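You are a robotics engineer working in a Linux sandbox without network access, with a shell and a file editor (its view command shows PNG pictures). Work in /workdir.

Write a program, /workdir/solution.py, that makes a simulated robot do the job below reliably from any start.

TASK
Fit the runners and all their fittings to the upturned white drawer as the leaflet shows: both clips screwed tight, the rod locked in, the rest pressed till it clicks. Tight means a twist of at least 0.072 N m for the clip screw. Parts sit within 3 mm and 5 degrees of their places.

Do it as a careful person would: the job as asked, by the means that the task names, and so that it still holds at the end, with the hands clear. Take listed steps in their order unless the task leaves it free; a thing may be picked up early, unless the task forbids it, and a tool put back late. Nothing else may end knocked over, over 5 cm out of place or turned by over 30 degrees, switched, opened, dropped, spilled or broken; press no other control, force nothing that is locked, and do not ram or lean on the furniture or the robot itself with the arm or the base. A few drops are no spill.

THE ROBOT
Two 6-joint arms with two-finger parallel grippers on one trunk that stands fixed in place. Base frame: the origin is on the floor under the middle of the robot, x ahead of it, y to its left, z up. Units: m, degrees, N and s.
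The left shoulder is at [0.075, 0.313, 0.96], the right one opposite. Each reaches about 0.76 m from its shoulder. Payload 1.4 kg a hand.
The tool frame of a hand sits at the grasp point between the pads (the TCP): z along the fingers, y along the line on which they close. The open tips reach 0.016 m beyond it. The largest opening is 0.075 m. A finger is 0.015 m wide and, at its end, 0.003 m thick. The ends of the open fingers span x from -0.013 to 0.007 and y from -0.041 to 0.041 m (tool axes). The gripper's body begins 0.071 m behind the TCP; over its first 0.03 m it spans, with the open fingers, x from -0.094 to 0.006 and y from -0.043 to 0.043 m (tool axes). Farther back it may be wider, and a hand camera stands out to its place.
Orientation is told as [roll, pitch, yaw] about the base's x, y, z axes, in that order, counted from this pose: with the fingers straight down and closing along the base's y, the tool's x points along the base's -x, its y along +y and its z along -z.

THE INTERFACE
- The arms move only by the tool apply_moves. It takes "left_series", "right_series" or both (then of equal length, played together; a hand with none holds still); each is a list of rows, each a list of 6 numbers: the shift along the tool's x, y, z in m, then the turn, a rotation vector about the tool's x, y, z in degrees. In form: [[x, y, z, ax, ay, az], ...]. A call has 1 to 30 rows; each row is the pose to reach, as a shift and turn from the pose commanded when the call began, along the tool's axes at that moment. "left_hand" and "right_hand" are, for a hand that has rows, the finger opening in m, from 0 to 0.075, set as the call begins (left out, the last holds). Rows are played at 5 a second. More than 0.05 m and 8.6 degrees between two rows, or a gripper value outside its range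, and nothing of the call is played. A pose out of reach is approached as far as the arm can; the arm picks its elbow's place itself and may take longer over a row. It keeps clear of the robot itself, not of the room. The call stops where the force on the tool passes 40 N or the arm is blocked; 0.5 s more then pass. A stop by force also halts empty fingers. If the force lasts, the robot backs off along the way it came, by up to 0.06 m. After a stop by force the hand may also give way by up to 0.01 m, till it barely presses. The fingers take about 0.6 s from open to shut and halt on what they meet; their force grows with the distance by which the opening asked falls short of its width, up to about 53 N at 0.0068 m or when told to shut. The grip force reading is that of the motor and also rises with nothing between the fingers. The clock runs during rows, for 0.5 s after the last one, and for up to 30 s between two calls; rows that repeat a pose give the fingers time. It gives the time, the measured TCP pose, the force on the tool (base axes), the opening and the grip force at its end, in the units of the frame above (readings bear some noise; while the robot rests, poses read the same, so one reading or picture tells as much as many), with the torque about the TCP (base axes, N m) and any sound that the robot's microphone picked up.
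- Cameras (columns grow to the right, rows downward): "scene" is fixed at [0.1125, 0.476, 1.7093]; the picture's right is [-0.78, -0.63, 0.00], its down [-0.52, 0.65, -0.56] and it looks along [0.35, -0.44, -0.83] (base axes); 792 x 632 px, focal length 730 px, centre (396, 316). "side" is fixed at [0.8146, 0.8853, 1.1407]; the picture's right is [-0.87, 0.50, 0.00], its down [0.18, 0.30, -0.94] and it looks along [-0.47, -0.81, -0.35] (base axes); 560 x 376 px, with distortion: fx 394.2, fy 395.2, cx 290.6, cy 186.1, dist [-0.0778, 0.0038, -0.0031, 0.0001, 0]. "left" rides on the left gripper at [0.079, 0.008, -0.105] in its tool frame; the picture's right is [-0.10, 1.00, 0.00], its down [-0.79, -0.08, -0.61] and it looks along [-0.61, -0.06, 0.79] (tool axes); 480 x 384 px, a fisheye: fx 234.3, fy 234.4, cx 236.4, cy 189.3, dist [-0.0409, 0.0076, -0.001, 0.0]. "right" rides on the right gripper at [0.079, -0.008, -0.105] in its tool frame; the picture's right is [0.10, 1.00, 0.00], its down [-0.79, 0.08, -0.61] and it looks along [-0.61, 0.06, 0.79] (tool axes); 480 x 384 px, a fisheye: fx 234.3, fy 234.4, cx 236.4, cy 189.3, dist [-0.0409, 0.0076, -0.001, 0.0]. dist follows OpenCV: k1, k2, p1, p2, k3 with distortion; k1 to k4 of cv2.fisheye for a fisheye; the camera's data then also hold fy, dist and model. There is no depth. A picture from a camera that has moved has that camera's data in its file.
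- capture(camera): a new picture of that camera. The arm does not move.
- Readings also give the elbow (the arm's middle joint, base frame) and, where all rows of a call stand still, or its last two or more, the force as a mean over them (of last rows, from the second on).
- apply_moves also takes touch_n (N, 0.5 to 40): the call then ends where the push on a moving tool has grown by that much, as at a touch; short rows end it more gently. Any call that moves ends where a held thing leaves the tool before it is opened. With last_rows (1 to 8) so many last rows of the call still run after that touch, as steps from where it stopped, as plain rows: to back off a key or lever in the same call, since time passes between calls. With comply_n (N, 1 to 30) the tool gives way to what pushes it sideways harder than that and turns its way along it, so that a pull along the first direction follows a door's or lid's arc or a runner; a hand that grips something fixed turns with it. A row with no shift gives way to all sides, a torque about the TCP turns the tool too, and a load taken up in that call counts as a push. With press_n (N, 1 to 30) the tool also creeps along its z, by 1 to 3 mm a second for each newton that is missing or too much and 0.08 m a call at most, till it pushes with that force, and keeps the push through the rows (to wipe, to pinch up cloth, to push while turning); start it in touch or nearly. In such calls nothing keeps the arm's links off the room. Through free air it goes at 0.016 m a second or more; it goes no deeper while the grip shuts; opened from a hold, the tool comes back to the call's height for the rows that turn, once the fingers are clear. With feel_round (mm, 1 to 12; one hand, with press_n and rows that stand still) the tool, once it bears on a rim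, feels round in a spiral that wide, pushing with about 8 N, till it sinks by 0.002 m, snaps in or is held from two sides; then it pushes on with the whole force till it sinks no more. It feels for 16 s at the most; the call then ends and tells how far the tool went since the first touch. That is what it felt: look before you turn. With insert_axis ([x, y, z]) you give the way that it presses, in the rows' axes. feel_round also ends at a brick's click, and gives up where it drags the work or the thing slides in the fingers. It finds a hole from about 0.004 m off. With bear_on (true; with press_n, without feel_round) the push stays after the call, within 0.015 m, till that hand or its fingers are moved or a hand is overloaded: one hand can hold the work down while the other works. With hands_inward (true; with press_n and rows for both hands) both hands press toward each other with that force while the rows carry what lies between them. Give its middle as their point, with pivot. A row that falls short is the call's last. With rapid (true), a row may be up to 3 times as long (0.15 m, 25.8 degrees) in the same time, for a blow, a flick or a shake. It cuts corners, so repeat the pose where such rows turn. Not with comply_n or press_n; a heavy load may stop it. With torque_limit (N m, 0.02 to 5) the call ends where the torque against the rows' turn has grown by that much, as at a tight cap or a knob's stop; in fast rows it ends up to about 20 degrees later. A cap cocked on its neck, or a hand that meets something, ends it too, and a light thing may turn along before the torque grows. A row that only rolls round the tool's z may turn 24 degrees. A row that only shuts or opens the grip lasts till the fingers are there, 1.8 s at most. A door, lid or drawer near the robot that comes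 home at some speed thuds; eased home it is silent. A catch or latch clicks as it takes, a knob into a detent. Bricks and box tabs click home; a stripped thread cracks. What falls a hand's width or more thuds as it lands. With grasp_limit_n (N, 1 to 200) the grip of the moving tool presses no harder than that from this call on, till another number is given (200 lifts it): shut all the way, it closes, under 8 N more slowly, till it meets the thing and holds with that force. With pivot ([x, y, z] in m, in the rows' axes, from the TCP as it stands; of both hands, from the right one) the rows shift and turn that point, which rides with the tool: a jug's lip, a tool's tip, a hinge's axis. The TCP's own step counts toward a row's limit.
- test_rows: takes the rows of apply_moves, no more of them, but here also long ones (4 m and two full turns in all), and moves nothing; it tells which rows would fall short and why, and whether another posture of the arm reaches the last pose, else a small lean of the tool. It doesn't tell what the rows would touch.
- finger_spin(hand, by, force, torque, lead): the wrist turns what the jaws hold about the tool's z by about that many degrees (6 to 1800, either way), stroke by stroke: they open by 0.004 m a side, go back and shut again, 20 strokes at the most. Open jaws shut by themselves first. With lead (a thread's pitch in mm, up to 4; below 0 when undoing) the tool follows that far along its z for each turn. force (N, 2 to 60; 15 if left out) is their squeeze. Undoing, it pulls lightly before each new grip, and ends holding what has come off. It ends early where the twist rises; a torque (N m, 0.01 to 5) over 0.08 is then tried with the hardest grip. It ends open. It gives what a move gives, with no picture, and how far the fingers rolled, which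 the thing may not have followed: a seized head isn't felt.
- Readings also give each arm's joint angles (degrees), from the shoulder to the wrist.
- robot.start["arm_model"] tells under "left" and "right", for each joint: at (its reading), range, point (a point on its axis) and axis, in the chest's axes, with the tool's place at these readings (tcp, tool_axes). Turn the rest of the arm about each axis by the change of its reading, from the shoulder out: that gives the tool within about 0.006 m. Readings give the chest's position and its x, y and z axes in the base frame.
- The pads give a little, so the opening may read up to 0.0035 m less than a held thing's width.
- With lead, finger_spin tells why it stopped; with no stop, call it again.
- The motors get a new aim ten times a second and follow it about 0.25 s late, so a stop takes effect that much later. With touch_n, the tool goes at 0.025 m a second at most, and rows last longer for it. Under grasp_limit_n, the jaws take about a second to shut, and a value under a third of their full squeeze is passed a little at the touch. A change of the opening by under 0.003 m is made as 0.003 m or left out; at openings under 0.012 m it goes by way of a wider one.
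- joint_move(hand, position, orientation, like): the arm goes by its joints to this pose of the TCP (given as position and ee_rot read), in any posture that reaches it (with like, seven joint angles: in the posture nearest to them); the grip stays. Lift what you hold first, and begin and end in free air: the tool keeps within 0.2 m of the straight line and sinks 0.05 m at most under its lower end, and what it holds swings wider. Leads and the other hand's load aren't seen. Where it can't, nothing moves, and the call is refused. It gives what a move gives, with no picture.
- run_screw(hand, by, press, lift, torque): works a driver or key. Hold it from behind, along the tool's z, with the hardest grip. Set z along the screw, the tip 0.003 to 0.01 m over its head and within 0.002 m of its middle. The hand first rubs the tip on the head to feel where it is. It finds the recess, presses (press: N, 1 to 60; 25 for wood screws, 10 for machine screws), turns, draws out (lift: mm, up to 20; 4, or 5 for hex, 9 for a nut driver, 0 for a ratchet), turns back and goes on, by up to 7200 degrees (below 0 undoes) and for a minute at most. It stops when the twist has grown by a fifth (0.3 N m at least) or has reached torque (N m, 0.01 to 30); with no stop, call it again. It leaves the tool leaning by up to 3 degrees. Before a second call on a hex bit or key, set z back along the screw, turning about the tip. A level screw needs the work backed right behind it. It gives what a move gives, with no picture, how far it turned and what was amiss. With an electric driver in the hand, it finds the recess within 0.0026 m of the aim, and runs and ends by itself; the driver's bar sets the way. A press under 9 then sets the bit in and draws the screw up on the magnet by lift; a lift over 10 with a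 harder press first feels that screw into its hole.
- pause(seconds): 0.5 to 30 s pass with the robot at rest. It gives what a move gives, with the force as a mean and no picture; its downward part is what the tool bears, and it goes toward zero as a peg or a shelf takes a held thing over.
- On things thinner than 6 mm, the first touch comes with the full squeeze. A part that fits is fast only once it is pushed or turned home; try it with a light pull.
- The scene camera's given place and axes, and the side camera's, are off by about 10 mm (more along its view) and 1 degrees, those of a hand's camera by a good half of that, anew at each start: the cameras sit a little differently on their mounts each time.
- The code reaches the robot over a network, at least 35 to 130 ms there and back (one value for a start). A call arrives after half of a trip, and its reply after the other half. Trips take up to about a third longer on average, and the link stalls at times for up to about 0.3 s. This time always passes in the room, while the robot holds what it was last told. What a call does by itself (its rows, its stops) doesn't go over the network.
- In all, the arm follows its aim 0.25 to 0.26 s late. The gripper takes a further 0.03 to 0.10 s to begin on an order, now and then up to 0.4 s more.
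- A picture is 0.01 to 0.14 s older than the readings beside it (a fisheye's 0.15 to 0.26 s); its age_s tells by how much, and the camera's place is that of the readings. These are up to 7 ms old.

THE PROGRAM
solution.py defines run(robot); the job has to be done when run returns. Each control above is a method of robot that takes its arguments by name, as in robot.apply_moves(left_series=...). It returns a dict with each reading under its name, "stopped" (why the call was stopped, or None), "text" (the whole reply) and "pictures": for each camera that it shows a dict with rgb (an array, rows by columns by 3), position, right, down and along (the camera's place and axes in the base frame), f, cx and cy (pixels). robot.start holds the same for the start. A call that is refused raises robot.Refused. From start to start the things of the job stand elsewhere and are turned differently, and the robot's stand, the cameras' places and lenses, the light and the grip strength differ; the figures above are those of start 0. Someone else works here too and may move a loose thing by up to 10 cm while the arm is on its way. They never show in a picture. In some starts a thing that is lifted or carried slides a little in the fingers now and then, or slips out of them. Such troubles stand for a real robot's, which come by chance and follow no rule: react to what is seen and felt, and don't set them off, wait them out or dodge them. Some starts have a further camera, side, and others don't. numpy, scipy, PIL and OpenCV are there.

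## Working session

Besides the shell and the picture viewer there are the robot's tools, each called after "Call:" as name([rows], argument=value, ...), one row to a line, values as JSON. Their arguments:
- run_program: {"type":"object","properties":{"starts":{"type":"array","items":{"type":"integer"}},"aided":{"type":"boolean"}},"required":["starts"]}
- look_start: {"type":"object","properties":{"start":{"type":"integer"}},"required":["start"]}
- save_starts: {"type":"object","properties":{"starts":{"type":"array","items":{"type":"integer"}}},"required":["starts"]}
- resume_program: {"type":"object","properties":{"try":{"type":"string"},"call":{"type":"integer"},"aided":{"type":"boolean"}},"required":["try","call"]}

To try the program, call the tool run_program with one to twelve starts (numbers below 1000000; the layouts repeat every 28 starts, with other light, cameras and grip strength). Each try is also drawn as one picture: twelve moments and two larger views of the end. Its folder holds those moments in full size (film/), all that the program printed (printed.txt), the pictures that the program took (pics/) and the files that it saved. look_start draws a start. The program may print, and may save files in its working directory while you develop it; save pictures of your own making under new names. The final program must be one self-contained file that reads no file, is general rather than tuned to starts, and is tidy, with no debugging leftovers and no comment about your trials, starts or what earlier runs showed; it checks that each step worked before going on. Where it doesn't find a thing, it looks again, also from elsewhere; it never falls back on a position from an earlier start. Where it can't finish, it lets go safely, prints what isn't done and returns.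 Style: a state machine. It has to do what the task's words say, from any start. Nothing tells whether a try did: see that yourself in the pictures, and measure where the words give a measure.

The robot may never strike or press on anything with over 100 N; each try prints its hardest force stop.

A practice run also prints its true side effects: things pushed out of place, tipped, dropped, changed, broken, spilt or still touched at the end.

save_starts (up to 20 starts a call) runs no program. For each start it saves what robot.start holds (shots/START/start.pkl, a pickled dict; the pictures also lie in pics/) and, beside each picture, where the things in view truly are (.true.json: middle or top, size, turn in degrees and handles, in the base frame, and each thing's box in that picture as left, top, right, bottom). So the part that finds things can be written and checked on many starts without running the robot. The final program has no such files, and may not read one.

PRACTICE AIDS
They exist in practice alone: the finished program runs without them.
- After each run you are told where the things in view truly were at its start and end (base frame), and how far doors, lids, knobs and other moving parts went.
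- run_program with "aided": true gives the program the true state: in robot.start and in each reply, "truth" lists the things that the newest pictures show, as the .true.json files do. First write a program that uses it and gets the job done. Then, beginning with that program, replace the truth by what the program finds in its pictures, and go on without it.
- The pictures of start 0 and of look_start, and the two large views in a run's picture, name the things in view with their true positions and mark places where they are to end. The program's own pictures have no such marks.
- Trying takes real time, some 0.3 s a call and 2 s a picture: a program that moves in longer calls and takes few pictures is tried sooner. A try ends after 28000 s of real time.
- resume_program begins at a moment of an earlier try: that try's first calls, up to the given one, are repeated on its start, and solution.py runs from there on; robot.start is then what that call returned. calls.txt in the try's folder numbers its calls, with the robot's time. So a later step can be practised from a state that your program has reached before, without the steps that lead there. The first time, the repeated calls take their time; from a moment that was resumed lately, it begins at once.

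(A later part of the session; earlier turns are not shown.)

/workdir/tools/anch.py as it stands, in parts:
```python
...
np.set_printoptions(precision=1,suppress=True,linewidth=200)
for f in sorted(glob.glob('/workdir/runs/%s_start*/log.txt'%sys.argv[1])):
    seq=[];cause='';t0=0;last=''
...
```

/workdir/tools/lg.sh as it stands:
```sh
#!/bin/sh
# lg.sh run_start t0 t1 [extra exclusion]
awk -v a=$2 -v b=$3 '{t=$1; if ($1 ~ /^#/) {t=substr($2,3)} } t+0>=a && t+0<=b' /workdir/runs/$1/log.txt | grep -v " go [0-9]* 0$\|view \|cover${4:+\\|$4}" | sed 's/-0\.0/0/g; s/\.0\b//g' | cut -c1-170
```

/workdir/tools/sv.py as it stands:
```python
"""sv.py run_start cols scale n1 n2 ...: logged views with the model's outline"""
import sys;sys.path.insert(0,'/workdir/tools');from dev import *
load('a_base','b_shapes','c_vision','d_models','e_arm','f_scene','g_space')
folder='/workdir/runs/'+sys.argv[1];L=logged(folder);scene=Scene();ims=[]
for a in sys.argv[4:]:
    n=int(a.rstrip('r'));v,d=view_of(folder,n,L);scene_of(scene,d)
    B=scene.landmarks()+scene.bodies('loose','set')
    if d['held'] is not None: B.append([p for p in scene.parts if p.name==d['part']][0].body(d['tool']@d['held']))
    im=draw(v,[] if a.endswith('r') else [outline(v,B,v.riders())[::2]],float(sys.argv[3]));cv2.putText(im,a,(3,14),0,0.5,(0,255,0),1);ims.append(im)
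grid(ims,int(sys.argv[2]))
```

```bash
cd /workdir; grep -H -A6 "take [LR] .*lean\(6[0-9]\|7[0-9]\)" runs/03[0-3]_*/log.txt | grep -v "view\|cover" | sed 's#runs/##; s#/log.txt##' | cut -c1-150 | head -70; grep -c "body" runs/03[1-3]_*/log.txt | tr '\n' ' '
```

```text
031_start352: 1533 take R 1.4/2.4 w15 o30 lean60c cz0.0 tip [1.2 0.0 5.1] c [0.0 1.0 0.0] 
031_start352- 1533 go 4 0
031_start352- 1537 hover 0.97 0.78 [0.8 0.4 0.1 -0.0 -0.0 0.3] tilt 90/91 ERR[1.5 0.3 -0.3]
031_start352- 1543 reach 1 [-1.1 0.5 -2.1] [-1.0 0.2 -1.3] [-0.7 1.8 1.8 1.4 -0.0 1.2]
031_start352- 1545 shut 0.0127 0.01548 56.5
--
031_start355: 1330 take R 1.5/2.2 w16 o30 lean70c cz0.0 tip [1.9 0.0 3.0] c [0.0 1.0 0.0] 
031_start355- 1330 go 4 0
031_start355- 1334 hover 0.98 0.55 [0.2 -0.0 -0.2 -0.0 -0.1 0.0] tilt 90/91 ERR[0.6 0.3 -0.5]
031_start355- 1347 reach 4 [-2.3 0.4 -1.4] [-0.0 1.4 -0.8] [0.3 1.8 1.6 -0.0 -0.7 0.4]
031_start355- 1348 shut 0.0126 0.0156 57.3
--
031_start355: 1564 take L 0.8/2.0 w28 o42 lean61c cz0.0 tip [0.0 -1.1 16.7] c [-1.0 -0.0 -0.0] 
031_start355- 1564 go 4 0
031_start355- 1570 anchor [3.2 -2.8 1.0 0.1 -0.4 -0.0]
031_start355- 1572 anchor [-1.3 -1.4 -1.0 -0.2 0.2 0.1]
031_start355- 1574 anchor [0.2 0.4 0.8 0.1 -0.2 -0.0]
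--
031_start366: 1279 take L 1.4/2.4 w15 o30 lean60c cz-0.0 tip [1.2 0.0 5.1] c [0.0 1.0 0.0] 
031_start366- 1279 go 5 8
031_start366- 1286 hover 0.98 0.71 [0.2 0.4 0.1 0.2 -0.3 -0.3] tilt 90/91 ERR[-0.0 0.7 -0.2]
031_start366- 1297 reach 3 [-0.3 0.6 -1.2] [0.6 0.5 -0.7] [0.7 4.4 -0.4 0.5 -0.6 -1.5]
031_start366- 1299 shut 0.0129 0.01548 57.7
--
031_start366: 1739 take L 1.7/2.8 w28 o42 lean60c cz-0.0 tip [0.0 -1.1 16.7] c [-1.0 -0.0 -0.0] 
031_start366- 1739 go 1 0
031_start366- 1741 hover 0.81 0.91 [-0.3 -0.4 0.3 0.4 -0.3 0.8] tilt 91/90 ERR[0.5 -0.0 0.1]
031_start366- 1757 reach 5 [-2.4 1.8 -1.1] [-1.5 -0.5 -0.7] [0.7 3.8 -0.5 1.4 0.1 -1.4]
031_start366- 1758 shut 0.0269 0.0276 58
--
031_start369:  947 take L 1.4/2.5 w22 o36 lean60c cz-0.0 tip [-1.1 0.0 4.9] c [0.0 1.0 0.0] 
031_start369-  947 go 4 0
031_start369-  954 hover 0.8 0.95 [0.9 -0.7 -0.3 -0.1 -0.2 -0.3] tilt 90/90 ERR[0.7 -0.8 -0.7]
031_start369-  964 reach 3 [-2.1 0.6 -1.6] [-0.8 0.4 -0.2] [1.8 1.0 2.5 1.1 0.1 1.8]
031_start369-  965 shut 0.0204 0.02163 50.1
--
031_start371: 1468 take R 1.4/2.4 w15 o30 lean60c cz0.0 tip [1.2 0.0 5.1] c [0.0 1.0 0.0] 
031_start371- 1468 go 4 0
031_start371- 1472 hover 0.96 0.85 [1.5 -0.7 -0.1 0.0 -0.1 0.3] tilt 90/91 ERR[1.3 -1.3 -0.6]
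031_start371- 1484 reach 4 [-2.7 -1.3 -2.8] [0.3 -1.3 1.6] [-0.2 1.2 2.0 1.2 0.1 0.6]
031_start371- 1485 shut 0.0123 0.01548 57.6
--
031_start371: 2760 take R 3.0/13.9 w9 o18 lean65c cz-0.9 tip [9.7 1.1 4.3] c [-0.0 -0.0 -1.0] 
031_start371- 2760 go 1 0
031_start371- 2767 go 1 0
031_start371- 2771 hover 0.41 0.81 [-0.4 1.0 0.3 -0.4 0.3 -1.9] tilt 28
031_start371- 2782 reach 3 [7.1 -3.7 10.6] [5.4 -3.0 10.7] [-0.5 0.4 2.8 -0.2 -0.1 0.6]
--
031_start386: 1527 take L 2.4/3.4 w15 o30 lean60c cz-0.0 tip [1.2 0.0 5.1] c [0.0 1.0 0.0] 
031_start386- 1527 go 5 26.25
031_start386-   #705 t=1533 apply_moves {'left hand out of reach, approached as far as the arm can': "row 24 (row 24: the arm would meet the robot's b
031_start386- 1533 TROUBLE grasp Trouble() (grasp hover)
031_start386- 1541 anchor [-0.0 -1.1 4.7 -0.4 -0.2 -0.1]
031_start386- 1543 anchor [0.1 0.2 0.4 -0.1 0.0 0.1]
031_start386- 1545 anchor [0.6 -0.8 1.1 -0.1 -0.2 0.0]
--
033_start361: 1250 take L 0.8/2.1 w28 o42 lean60c cz-0.0 tip [0.0 -1.1 16.7] c [-1.0 -0.0 -0.0] 
033_start361- 1250 go 4 0
033_start361- 1253 hover 0.88 0.95 [-0.7 0.6 0.0 0.2 0.2 -0.4] tilt 90/90 ERR[-1.0 0.4 -0.3]
033_start361- 1260 reach 1 [-3.9 -2.5 -2.9] [-0.1 0.7 -1.3] [0.8 2.1 0.9 0.1 0.3 1.2]
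033_start361- 1261 shut 0.027 0.0276 51.3
--
033_start369:  370 take L 1.5/2.5 w22 o36 lean60c cz-0.0 tip [-1.1 0.0 4.9] c [0.0 1.0 0.0] 
033_start369-  370 go 4 0
033_start369-  376 hover 0.77 0.96 [1.1 -0.2 -0.3 -0.1 -0.1 -0.3] tilt 91/90 ERR[1.6 -0.1 -0.3]
033_start369-  390 reach 5 [-2.0 0.1 -1.4] [-0.2 0.1 0.1] [0.4 2.0 2.8 0.2 -0.0 0.7]
033_start369-  392 shut 0.0206 0.02163 50
--
033_start369: 1111 take R 2.6/4.0 w28 o42 lean60c cz-0.0 tip [0.0 1.1 16.7] c [1.0 0.0 0.0] 
033_start369- 1111 go 5 0
runs/031_start340/log.txt:0 runs/031_start345/log.txt:0 runs/031_start352/log.txt:0 runs/031_start355/log.txt:0 runs/031_start361/log.txt:0 runs/031_start364/log.txt:0 runs/031_start366/log.txt:1 runs/031_start369/log.txt:2 runs/031_start371/log.txt:2 runs/031_start386/log.txt:2 runs/032_start14/log.txt:0 runs/033_start345/log.txt:2 runs/033_start361/log.txt:1 runs/033_start369/log.txt:1 runs/033_start393/log.txt:2 runs/033_start395/log.txt:0 runs/033_start405/log.txt:0 runs/033_start406/log.txt:82 runs/033_start407/log.txt:1 runs/033_start412/log.txt:3 runs/033_start413/log.txt:0 
```

```bash
cd /workdir; for s in 345 369 393 407 395 413; do echo == $s; grep -B2 -A3 "out of reach" runs/033_start$s/log.txt | grep -v "view\|cover" | sed "s/'[a-z]* hand out of reach, approached as far as the arm can'//; s/the arm would meet the robot's body/BODY/g" | cut -c1-150 | head -24; done
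```

```text
== 345
  240 go 1 0
  244 go 1 0
   #116 t=246 apply_moves {: "row 10 (row 10: BODY; short by 0.01 m and 2.0 degrees)"}
  246 TROUBLE grasp Trouble() (grasp hover)
  254 anchor [1.4 0.4 1.1 0.1 -0.4 0.1]
  256 anchor [0.1 0.0 -0.6 0.0 0.0 -0.0]
--
  462 go 5 0
   #222 t=466 apply_moves {: "row 16 (row 16: BODY; short by 0.007 m and 0.0 degrees)"}
  466 TROUBLE find Trouble() (find tour look_at)
  474 anchor [-0.1 1.1 0.6 0.2 0.1 0.1]
  476 anchor [-0.4 -0.0 -1.9 -0.4 0.3 0.0]
== 369
 1456 pull 16 -12.73 [12.9 -2.3 -2.8] 0.0458
 1457 pull 16 -20.37 [9.6 -1.3 0.2] 0.0458
   #684 t=1458 apply_moves {: "row 1 (row 1: BODY; short by 0.003 m and 0.0 degrees)"}
 1458 pull 17 -21.59 [12.5 -1.8 -2.7] 0.0458
 1465 anchor [0.1 1.1 1.0 -0.1 -0.1 0.3]
 1467 anchor [-0.5 -0.3 -1.8 -0.0 0.2 -0.1]
== 393
 2081 pull 19 -20.87 [13.5 0.0 -2.8] 0.0457
 2082 pull 19 -28.06 [11.2 1.6 -0.9] 0.0457
   #988 t=2083 apply_moves {: "row 1 (row 1: BODY; short by 0.005 m and 0.0 degrees)"}
 2083 pull 20 -28.29 [14.1 1.0 -0.1] 0.0457
 2090 anchor [2.8 -0.9 0.4 -0.1 -0.4 -0.1]
 2092 anchor [0.2 -0.1 0.4 -0.1 -0.1 0.0]
--
 2153 pull 17 -23.6 [13.4 -1.7 -0.3] 0.0457
 2154 pull 17 -27.78 [13.4 0.2 -1.1] 0.0457
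   #1035 t=2155 apply_moves {: "row 1 (row 1: BODY; short by 0.003 m and 0.0 degrees)"}
 2155 pull 18 -29.05 [14.1 -2.6 -0.8] 0.0457
 2162 anchor [-1.7 2.8 -2.2 0.3 0.5 0.3]
 2164 anchor [-0.6 0.9 -1.2 0.0 0.1 -0.1]
== 407
  186 take R 2.1/2.4 w9 o23 lean5f cz0.0 tip [0.7 0.0 -1.0] c [0.0 1.0 0.0] 
  186 go 3 0
   #94 t=189 apply_moves {: "row 12 (row 12: BODY; short by 0.005 m and 1.0 degrees)"}
  189 TROUBLE grasp Trouble() (grasp hover)
  197 anchor [1.9 -2.0 1.2 -0.0 -0.4 0.2]
  199 anchor [-0.8 0.6 -0.3 -0.1 0.1 -0.1]
== 395
== 413
```

```bash
cd /workdir; awk '{t=$1; if ($1 ~ /^#/) {t=substr($2,3)} } t+0>=415 && t+0<=430' runs/033_start345/log.txt | cut -c1-150;  sh tools/lg.sh 033_start345 620 1130 | grep -v anchor | cut -c1-130 | tail -32; cat tools/zv.py
```

```text
  419   view 64 #199 0.88 [-0.7 -0.8 -0.1 0.0 -0.0 -0.1]
  419 go 5 0
  423   view 65 #201 0.77 [0.1 0.0 0.0 -0.0 -0.0 -0.0]
  423 sighting ((right wheel 0.3) (right buffer 0.11)) 0 tilt 41/59 ERR[4.6 -3.6 -3.0]
  423 go 5 0
  429   view 66 #203 0.7 [0.5 -0.1 0.4 -0.2 -0.0 -0.1]
  429 sighting ((right wheel 0.29) (right buffer 0.1)) 0 tilt 41/59 ERR[3.4 -4.9 -3.5]
  429 spot [-62.9 -444.3 7.0] -0.4 None
  429 go 4 3074
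 1001 spot [-109.8 113.6 92] 0.5 None
 1001 == left lever loose 2 #503 [195.8 256.5 9] tilt 167
 1001 take L 4.9/17.1 w14 o23 lean27c cz0 tip [3.4 0 7.2] c [0 1 0] 
 1001 == right wheel lost 14 #503 [-80 -345 19.4] tilt 0
 1034 sighting ((right wheel 0.22) (right buffer 0.15)) 0.01 tilt 41/59 ERR[13.8 -8 -0.7]
 1034 spot [-64.3 -444.1 7] -0.3 None
 1034 go 5 1852
 1046 sighting ((right wheel 0.04) (right buffer -0.29)) 0 tilt 90
 1046 spot [371 -563.2 7] 1.8 None
 1081 sighting ((right buffer 0.75) (right wheel 0.24)) 0.14 tilt 90/91 ERR[-0.3 -0.1 -0.2]
 1081 spot [-50.6 -443.8 7] -0.6 right buffer
 1088 sighting ((right wheel 0.5)) 0.02 tilt 41/59 ERR[0.3 0.3 -1.8]
 1092 sighting ((right wheel 0.49)) 0 tilt 41/59 ERR[0.4 0 -1.5]
 1099 sighting ((right wheel 0.52)) 0.02 tilt 41/59 ERR[0.5 -0.1 -1.3]
 1099 spot [-76.3 -439.4 7] -0.6 right wheel
 1099 == left lever loose 2 #550 [195.8 256.5 9] tilt 167
 1099 take L 4.9/17.1 w14 o23 lean27c cz0 tip [3.4 0 7.2] c [0 1 0] 
 1104 drag left 055 lean20c cz0 [58.5 395 34.6]
 1113 reach 1 [-3.3 0.8 -3.3] [-0.6 1.8 -2] [0.3 1.6 2.7 0.2 -0.3 0.7]
 1115 pull 6 -0.9371 [3.5 -1.1 -7.7] 0.0201
 1116 pull 7 -1.519 [3.2 -1.9 -7.4] 0.0201
 1117 pull 8 -1.808 [6.5 -1.3 -7.7] 0.0201
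 1118 pull 9 -2.116 [9.4 -0.3 -7.2] 0.0201
 1119 pull 10 -2.423 [8.3 -2 -8.4] 0.0201
 1120 pull 11 -2.816 [11.2 -0.9 -8.2] 0.0201
 1121 pull 12 -3.222 [11.6 -0.3 -4.1] 0.0201
 1122 pull 13 -3.527 [14.7 0.2 -4.3] 0.0201
 1123 pull 14 -4.032 [13.4 0 -3] 0.0201
 1124 pull 15 -4.425 [14.1 -1.3 -2.8] 0.0201
 1125 pull 15 -14.83 [13.8 0.6 -1.1] 0.0198
 1126 pull 15 -36.28 [11.9 -1.7 -0.4] 0.0201
 1127 pull 15 -56.33 [12.3 -0.3 -0.5] 0.0201
"""zv.py run_start cols zoom half n1 n2 ...: logged views cropped round the current part, raw and with outline"""
import sys;sys.path.insert(0,'/workdir/tools');from dev import *
load('a_base','b_shapes','c_vision','d_models','e_arm','f_scene','g_space')
folder='/workdir/runs/'+sys.argv[1];L=logged(folder);scene=Scene();ims=[];z=float(sys.argv[3]);h=int(sys.argv[4])
for a in sys.argv[5:]:
    n=int(a);v,d=view_of(folder,n,L);scene_of(scene,d);p=[p for p in scene.parts if p.name==d['part']][0]
    b=p.body(d['tool']@d['held']) if d['held'] is not None else p.body()
    c=np.clip(v.project(b.centre())[0],h,(v.width-h-1,v.height-h-1)).astype(int)
    for lines in([],[outline(v,[b],v.riders())[::3]]):
        im=draw(v,lines,z)[int((c[1]-h)*z):int((c[1]+h)*z),int((c[0]-h)*z):int((c[0]+h)*z)].copy();cv2.putText(im,a,(3,14),0,0.5,(0,255,0),1);ims.append(im)
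grid(ims,int(sys.argv[2]))
```

```bash
cd /workdir; python tools/sv.py 033_start345 3 1 64r 65r 66r
```

```text
(no output)
```

View /workdir/v/a.png

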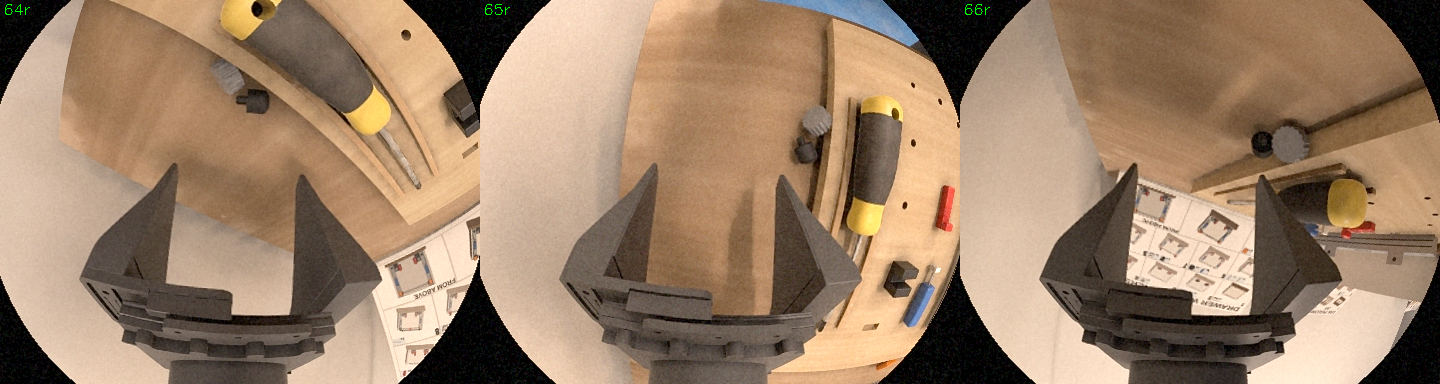

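```bash
cd /workdir; cat tools/loose.py; python tools/loose.py | cut -c1-260
```

```text
import sys;sys.path.insert(0,'/workdir/tools');from dev import *
load('a_base','b_shapes','c_vision','d_models','e_arm','f_scene')
NAMES={'clip':'locking clip','screw':'clip screw','wheel':'height wheel','lever':'release lever','runner':'runner','damper':'soft close damper','buffer':'end buffer','bearing':'rod bearing','rod':'pinion rod','lock':'rod lock'}
def things(s):
    L=[]
    for f in glob.glob(f'/workdir/shots/{s}/pics/*.true.json'):
        for t in json.load(open(f))['things']:
            if not any(t['name']==u['name'] and norm(vec(*t['centre'])-u['centre'])<0.003 for u in L): L.append(t)
    return L
def loose(s):
    L=things(s);r=[t for t in L if t['name']=='right runner'][0]['centre'];c=vec(r[0],r[1]+0.212,0.72);out=[]
    for t in L:
        k=[k for k,n in NAMES.items() if n in t['name']]
        if not k: continue
        p=(vec(*t['centre'])-c)*1e3
        if abs(p[0])>170 or abs(p[1])>425: out.append((k[0],p,t))
    return c,out
if __name__=='__main__':
    for s in range(28):
        c,L=loose(s)
        print(s,(c[:2]*1e3).round().astype(int),' '.join(f"{k}({p[0]:.0f},{p[1]:.0f},t{t['tilt']})" for k,p,t in L))
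0 [503  55] lever(197,185,t90) buffer(188,348,t91) bearing(198,95,t90) buffer(193,-338,t91)
1 [503 -65] lever(189,196,t90) wheel(50,446,t90) buffer(-187,274,t91) lever(184,-308,t90) buffer(187,-152,t91)
2 [453 -15] lever(-23,452,t90) buffer(-107,447,t91) bearing(76,451,t90) lock(198,344,t0) wheel(8,-453,t90) buffer(186,-95,t91)
3 [ 503 -115] clip(181,160,t36) wheel(-67,439,t38) buffer(189,337,t91) bearing(67,442,t113) buffer(-89,-445,t180) damper(189,-389,t90)
4 [ 353 -115] buffer(65,444,t91) bearing(191,232,t90) buffer(-146,-445,t145)
5 [453  35] wheel(216,375,t180) buffer(-79,444,t91) damper(192,298,t90) wheel(-184,-367,t42) buffer(187,-383,t91)
6 [503 -15] buffer(-136,441,t91) bearing(-190,409,t90) wheel(188,-174,t0) buffer(207,-308,t91)
7 [553 -65] wheel(-185,402,t38) bearing(195,182,t90) buffer(-186,-264,t91)
8 [553 -15] wheel(-50,442,t38) buffer(26,444,t50) lock(192,259,t25) wheel(-185,-362,t38) buffer(-129,-443,t91)
9 [353  35] lever(197,256,t167) wheel(-165,440,t38) buffer(185,290,t91) wheel(-75,-438,t60) buffer(-53,-447,t91)
10 [453 -65] lock(43,444,t8) wheel(-188,-144,t90) buffer(-65,-445,t91)
11 [453  85] wheel(204,358,t180) buffer(-190,201,t91) bearing(-106,442,t113) lock(183,211,t51) buffer(192,-377,t180)
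12 [ 503 -115] wheel(-183,246,t48) buffer(-184,435,t91) lock(189,276,t43) wheel(-145,-443,t0) buffer(-187,-362,t91)
13 [503 -65] damper(189,73,t90) bearing(-13,442,t113) lock(195,333,t0) lever(-78,-446,t90)
14 [353  85] screw(-185,330,t82) lever(189,285,t90) wheel(-183,383,t53) buffer(-47,461,t91) buffer(186,-278,t91)
15 [353 -15] wheel(-75,446,t90) runner(208,367,t90) buffer(21,-442,t91)
16 [ 403 -115] wheel(-143,443,t90) buffer(32,457,t91) wheel(216,-275,t180) buffer(-193,-359,t91)
17 [ 453 -115] buffer(-165,446,t180) lever(189,-281,t167) wheel(199,-181,t90) buffer(-187,-360,t91)
18 [503  35] wheel(-158,472,t180) buffer(189,389,t91) damper(191,306,t90) lever(196,-367,t90) wheel(10,-439,t46)
19 [453  85] buffer(-25,443,t91) bearing(-66,450,t90) lock(190,363,t0) buffer(24,-443,t91)
20 [353 -15] clip(181,-305,t34) screw(39,486,t82) lever(-39,448,t90) buffer(61,448,t91) bearing(193,192,t90)
21 [553 -65] wheel(-157,438,t59) buffer(186,193,t91) bearing(-19,449,t90) lever(-137,-440,t90) wheel(-184,-385,t90)
22 [403 -65] wheel(35,445,t90) buffer(-187,322,t91) bearing(194,66,t90) wheel(-185,-267,t38) buffer(-187,-307,t91)
23 [503  35] lever(192,327,t90) buffer(-30,444,t91) wheel(185,-243,t38) buffer(-188,-115,t91)
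24 [503  35] buffer(-75,458,t91) bearing(61,455,t90) lever(-191,-352,t90) buffer(-187,-386,t145) damper(193,-243,t90)
25 [453  35] buffer(-78,441,t91) bearing(86,452,t90) wheel(-184,-332,t44)
26 [503  35] wheel(-89,438,t47) buffer(193,312,t91) bearing(45,449,t90) wheel(-183,-371,t48) buffer(206,-279,t91)
27 [403  35] bearing(-163,445,t90) lever(-16,-441,t90) wheel(190,-220,t90) buffer(-190,-257,t91)
```

```bash
cd /workdir; sh tools/lg.sh 033_start361 440 740 anchor | cut -c1-140 | head -80
```

```text
  447 reach 2 [3.7 -1.1 2.1] [0.2 -1.2 -1.4] [-0.1 3.4 0 1.5 -0.2 0]
  448 shut 0.0272 0.0276 51.9
  448 held 0.53 0.53 17 [-0.7 0 -0.1 0.1 1 -0.1] tilt 111
  451 leave (False lean51c cz0 [0 -319.2 28.8] tilt 90)
  456 held 0 0 11 [0 0 0 0 0 0] tilt 91
  467 laid [1.6 -311.7 35.2] 
  476 sighting ((right bearing 0.81)) 0.02 tilt 91
  480 sighting ((right bearing 0.81)) 0.05 tilt 90
  480 == right wheel loose 0 #230 [-183.8 -332.2 8] tilt 41
  480 take R 4.2/5.6 w22 o36 lean1f cz0 tip [-1.7 0 5.2] c [0 1 0] 
  487 hover 0.24 1 [-0.1 0.1 -0.1 0 0 -0.1] tilt 41/38 ERR[1.1 -0.1 -0.1]
  495 reach 2 [-2.1 -1.4 0.3] [-0.7 0.2 0.1] [-0.4 3.2 0.1 1.9 -0.3 -0.4]
  496 shut 0.0203 0.02172 52.1
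  496 held 0.39 0.61 43 [4.4 -0.1 -0.5 0 22.4 0] tilt 19/38 ERR[-2.8 0.4 0.6]
  499 leave (True lean18f cz0 [-76 -84 97] tilt 0)
  503 held 0.57 0.57 40 [-0.1 0 0 0 -0.3 0] tilt 1/20 ERR[0.5 3.5 2.1]
  510 dab [0 0 0] [1.5 -0.4 8.8 0.1 -0.4 0] TRUE([-74 -88 106] 5 19)
  515 dab [-0.5 0.1 0] [-0.4 1 9 0.2 -0.3 0.1] TRUE([-76 -87 106] 5 19)
  515 held 0.54 0.54 40 [-0.1 0 0 0 -0.3 0] tilt 0/19 ERR[0.4 3.1 1.5]
  520 dab [-0.4 -0.5 0] [0.1 -1.1 7.6 -0.5 -0.5 0] TRUE([-77 -87 106] 5 19)
  525 dab [-0.5 0.1 0] [-0.4 -1.3 7.8 -0.4 -0.1 0.1] TRUE([-77 -87 106] 5 19)
  530 dab [-0.3 0.8 0] [-1.2 1.8 7.5 0.7 0.3 0.5] TRUE([-77 -86 105] 6 18)
  536 dab [0.1 0.3 0] [0.6 -0.4 7.8 -0.4 0 -0.1] TRUE([-76 -87 106] 5 19)
  536 held 0.55 0.55 39 [-0.1 0 0 0 -0.4 0] tilt 1/19 ERR[0.5 2.9 0.5]
  541 dab [-0.3 0.5 0] [0.6 1.3 7.4 0.4 -0.2 0.1] TRUE([-76 -86 105] 5 18)
  546 dab [-0.9 -0.2 0] [0.5 -0.8 7.5 -0.2 -0.3 -3] TRUE([-77 -87 106] 2 19)
  551 dab [-1.2 0.4 0] [-1.4 -0.4 7.6 0.3 0.5 0.1] TRUE([-78 -87 106] 5 18)
  556 dab [-0.7 0.6 0] [-0.1 1.2 7.2 -0.3 -0.1 2.9] TRUE([-77 -85 105] 8 19)
  556 held 0.54 0.54 39 [0 -0.1 0 0 -0.4 0] tilt 1/19 ERR[0.7 2.3 0.7]
  562 dab [-1 0.3 0] [-0.7 -0.4 7.4 -0.5 0.1 -0.2] TRUE([-77 -86 106] 5 18)
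  567 dab [-0.4 0.5 0] [-1.6 0.9 7.1 0 0.5 -2.8] TRUE([-78 -86 105] 2 18)
  572 dab [0.4 0.2 0] [0.9 -0.1 7.5 0.1 -0.1 -0.1] TRUE([-75 -87 106] 5 18)
  577 dab [0.7 -2.1 0] [0.3 -2.7 7.7 0 0 3] TRUE([-76 -89 106] 8 18)
  577 held 0.54 0.54 39 [-0.1 0 -0.1 0 -0.5 0] tilt 1/18 ERR[0.4 2.5 0]
  580 leave (True lean20f cz0 [-76 -84 97] tilt 0)
  581 held 0.57 0.57 40 [0 0 0 0 -0.4 0] tilt 1/18 ERR[0 2.2 -1]
  588 dab [0 0 0] [-2.8 -0.4 6.9 0 0.8 0.5] TRUE([-79 -87 106] 6 17)
  593 dab [1 0.1 0] [0.1 0.5 7.1 0.3 0.3 0.2] TRUE([-76 -87 106] 5 17)
  593 held 0.53 0.53 40 [-0.1 0 0 0 -0.4 0] tilt 0/17 ERR[0.9 2.8 -0.3]
  598 dab [1.2 -1 0] [1.1 -0.6 7.3 0.5 0.4 0.2] TRUE([-76 -87 106] 5 16)
  604 dab [0.4 -0.9 0] [2.7 -1.6 6.8 -0.4 -0.4 -0.1] TRUE([-74 -87 106] 5 17)
  609 dab [-0.6 -0.6 0] [-2.9 -0.4 7 0.3 0.8 0.4] TRUE([-79 -87 106] 6 16)
  614 dab [0.3 -0.7 0] [0.1 -0.7 6.7 0.1 0 0.2] TRUE([-77 -86 105] 6 17)
  614 held 0.55 0.55 40 [-0.1 0 0 0 -0.4 0] tilt 0/17 ERR[0.3 2.6 0.4]
  619 dab [-0.3 1.2 0] [-0.3 0.9 7.1 0 0 0.1] TRUE([-76 -86 106] 5 16)
  623 dab [0.3 -1.6 0] [-0.2 -1.6 7.3 0 -0.1 -2.7] TRUE([-76 -89 106] 2 17)
  628 dab [-0.2 2.1 0] [1.3 2.8 7.3 0.1 -0.1 0] TRUE([-75 -84 106] 5 16)
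  634 dab [-1.1 1.5 0] [-1 0.8 7.1 0.5 0.5 3.1] TRUE([-77 -86 106] 8 16)
  634 held 0.61 0.61 37 [-0.1 0 0 0 -0.4 0] tilt 0/16 ERR[0.9 1.9 -0.4]
  639 dab [-0.5 2.1 0] [-1.3 2.1 6.5 0.2 0.3 0.2] TRUE([-78 -84 105] 5 16)
  644 dab [1.1 1.1 0] [1.9 -0.3 7.1 0.2 0.3 -3.1] TRUE([-75 -86 105] 2 16)
  649 dab [0.6 1.8 0] [-0.3 1 6.7 0.3 0.7 0.3] TRUE([-77 -84 105] 6 16)
  654 dab [-0.8 -0.1 0] [-1.6 -1.4 7.3 0.1 0.6 3] TRUE([-78 -87 106] 8 16)
  654 held 0.66 0.66 35 [0 0 0 0 -0.3 0] tilt 1/16 ERR[0.3 1.9 -0.3]
  657 leave (False lean19c cz0 [-87 -300 25.1] tilt 41)
  662 held 0.58 0.58 34 [0.1 0 0.1 0 0 0] tilt 40/56 ERR[-1.7 0 -1.3]
  673 laid [-88.6 -299.8 25.7] TRUE([-83 -300 26] 82 38)
  678 sighting ((right wheel 0.68)) 0.09 tilt 40/38 ERR[0.2 -0.3 0]
  678 == right wheel loose 1 #318 [-82.8 -300.3 26] tilt 40
  678 take R 0.8/1 w22 o36 lean40c cz0 tip [1 0 3] c [0 1 0] 
  683 hover 0.68 0.96 [0.5 0.2 -0.4 0.3 0.3 1.4] tilt 40/38 ERR[0.7 -0.1 -0.4]
  695 reach 4 [-1.8 -1.6 -1] [-1.1 -0.7 -0.4] [-0.6 2.9 0.1 2.3 -0.3 -0.5]
  697 shut 0.0203 0.02156 51.9
  697 held 0.58 0.58 45 [-0.3 0 0.2 0 0.8 0] tilt 39/39 ERR[1.1 0.3 -0.4]
  699 leave (True lean1f cz0 [-76 -84 97] tilt 0)
   #329 t=700 apply_moves {'right hand out of reach, approached as far as the arm can': "row 3 (row 3: the arm would meet the robot's body; 
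  700 TROUBLE insert Trouble() (insert hover)
  711 leave (True lean1f cz0 [-76 -84 97] tilt 0)
  714 held 0.76 0.76 48 [0 -0.1 0 0.1 0.7 0] tilt 1/1 ERR[1.5 0.5 0.3]
  723 dab [0 0 0] [0.3 -0.3 1.5 -0.1 -0.2 0] TRUE([-77 -84 100] 15 1)
   #340 t=726 apply_moves {'heard': 'snap'}
  726 push 17 [0 -0.4 -0.6 -0.2 -0.5 0] [-1.9 -3.1 17.2] (snap) TRUE([-77 -84 99] 15 1)
  733 check 0.72 [0.2 -0.2 -0.1 0.1 0 0] (snap) TRUE([-77 -84 99] 14 0)
  733 == right runner slot 0 #344 [0 -212 33.8] tilt 0
  733 take R 0.2/0.5 w26 o40 lean20c cz0 tip [2.3 0 17.5] c [0 1 0] 
  737 hover 0.74 1 [0.1 0 0 -0.1 0.1 -0.1] tilt 0/0 ERR[0.2 0 -0.3]
```

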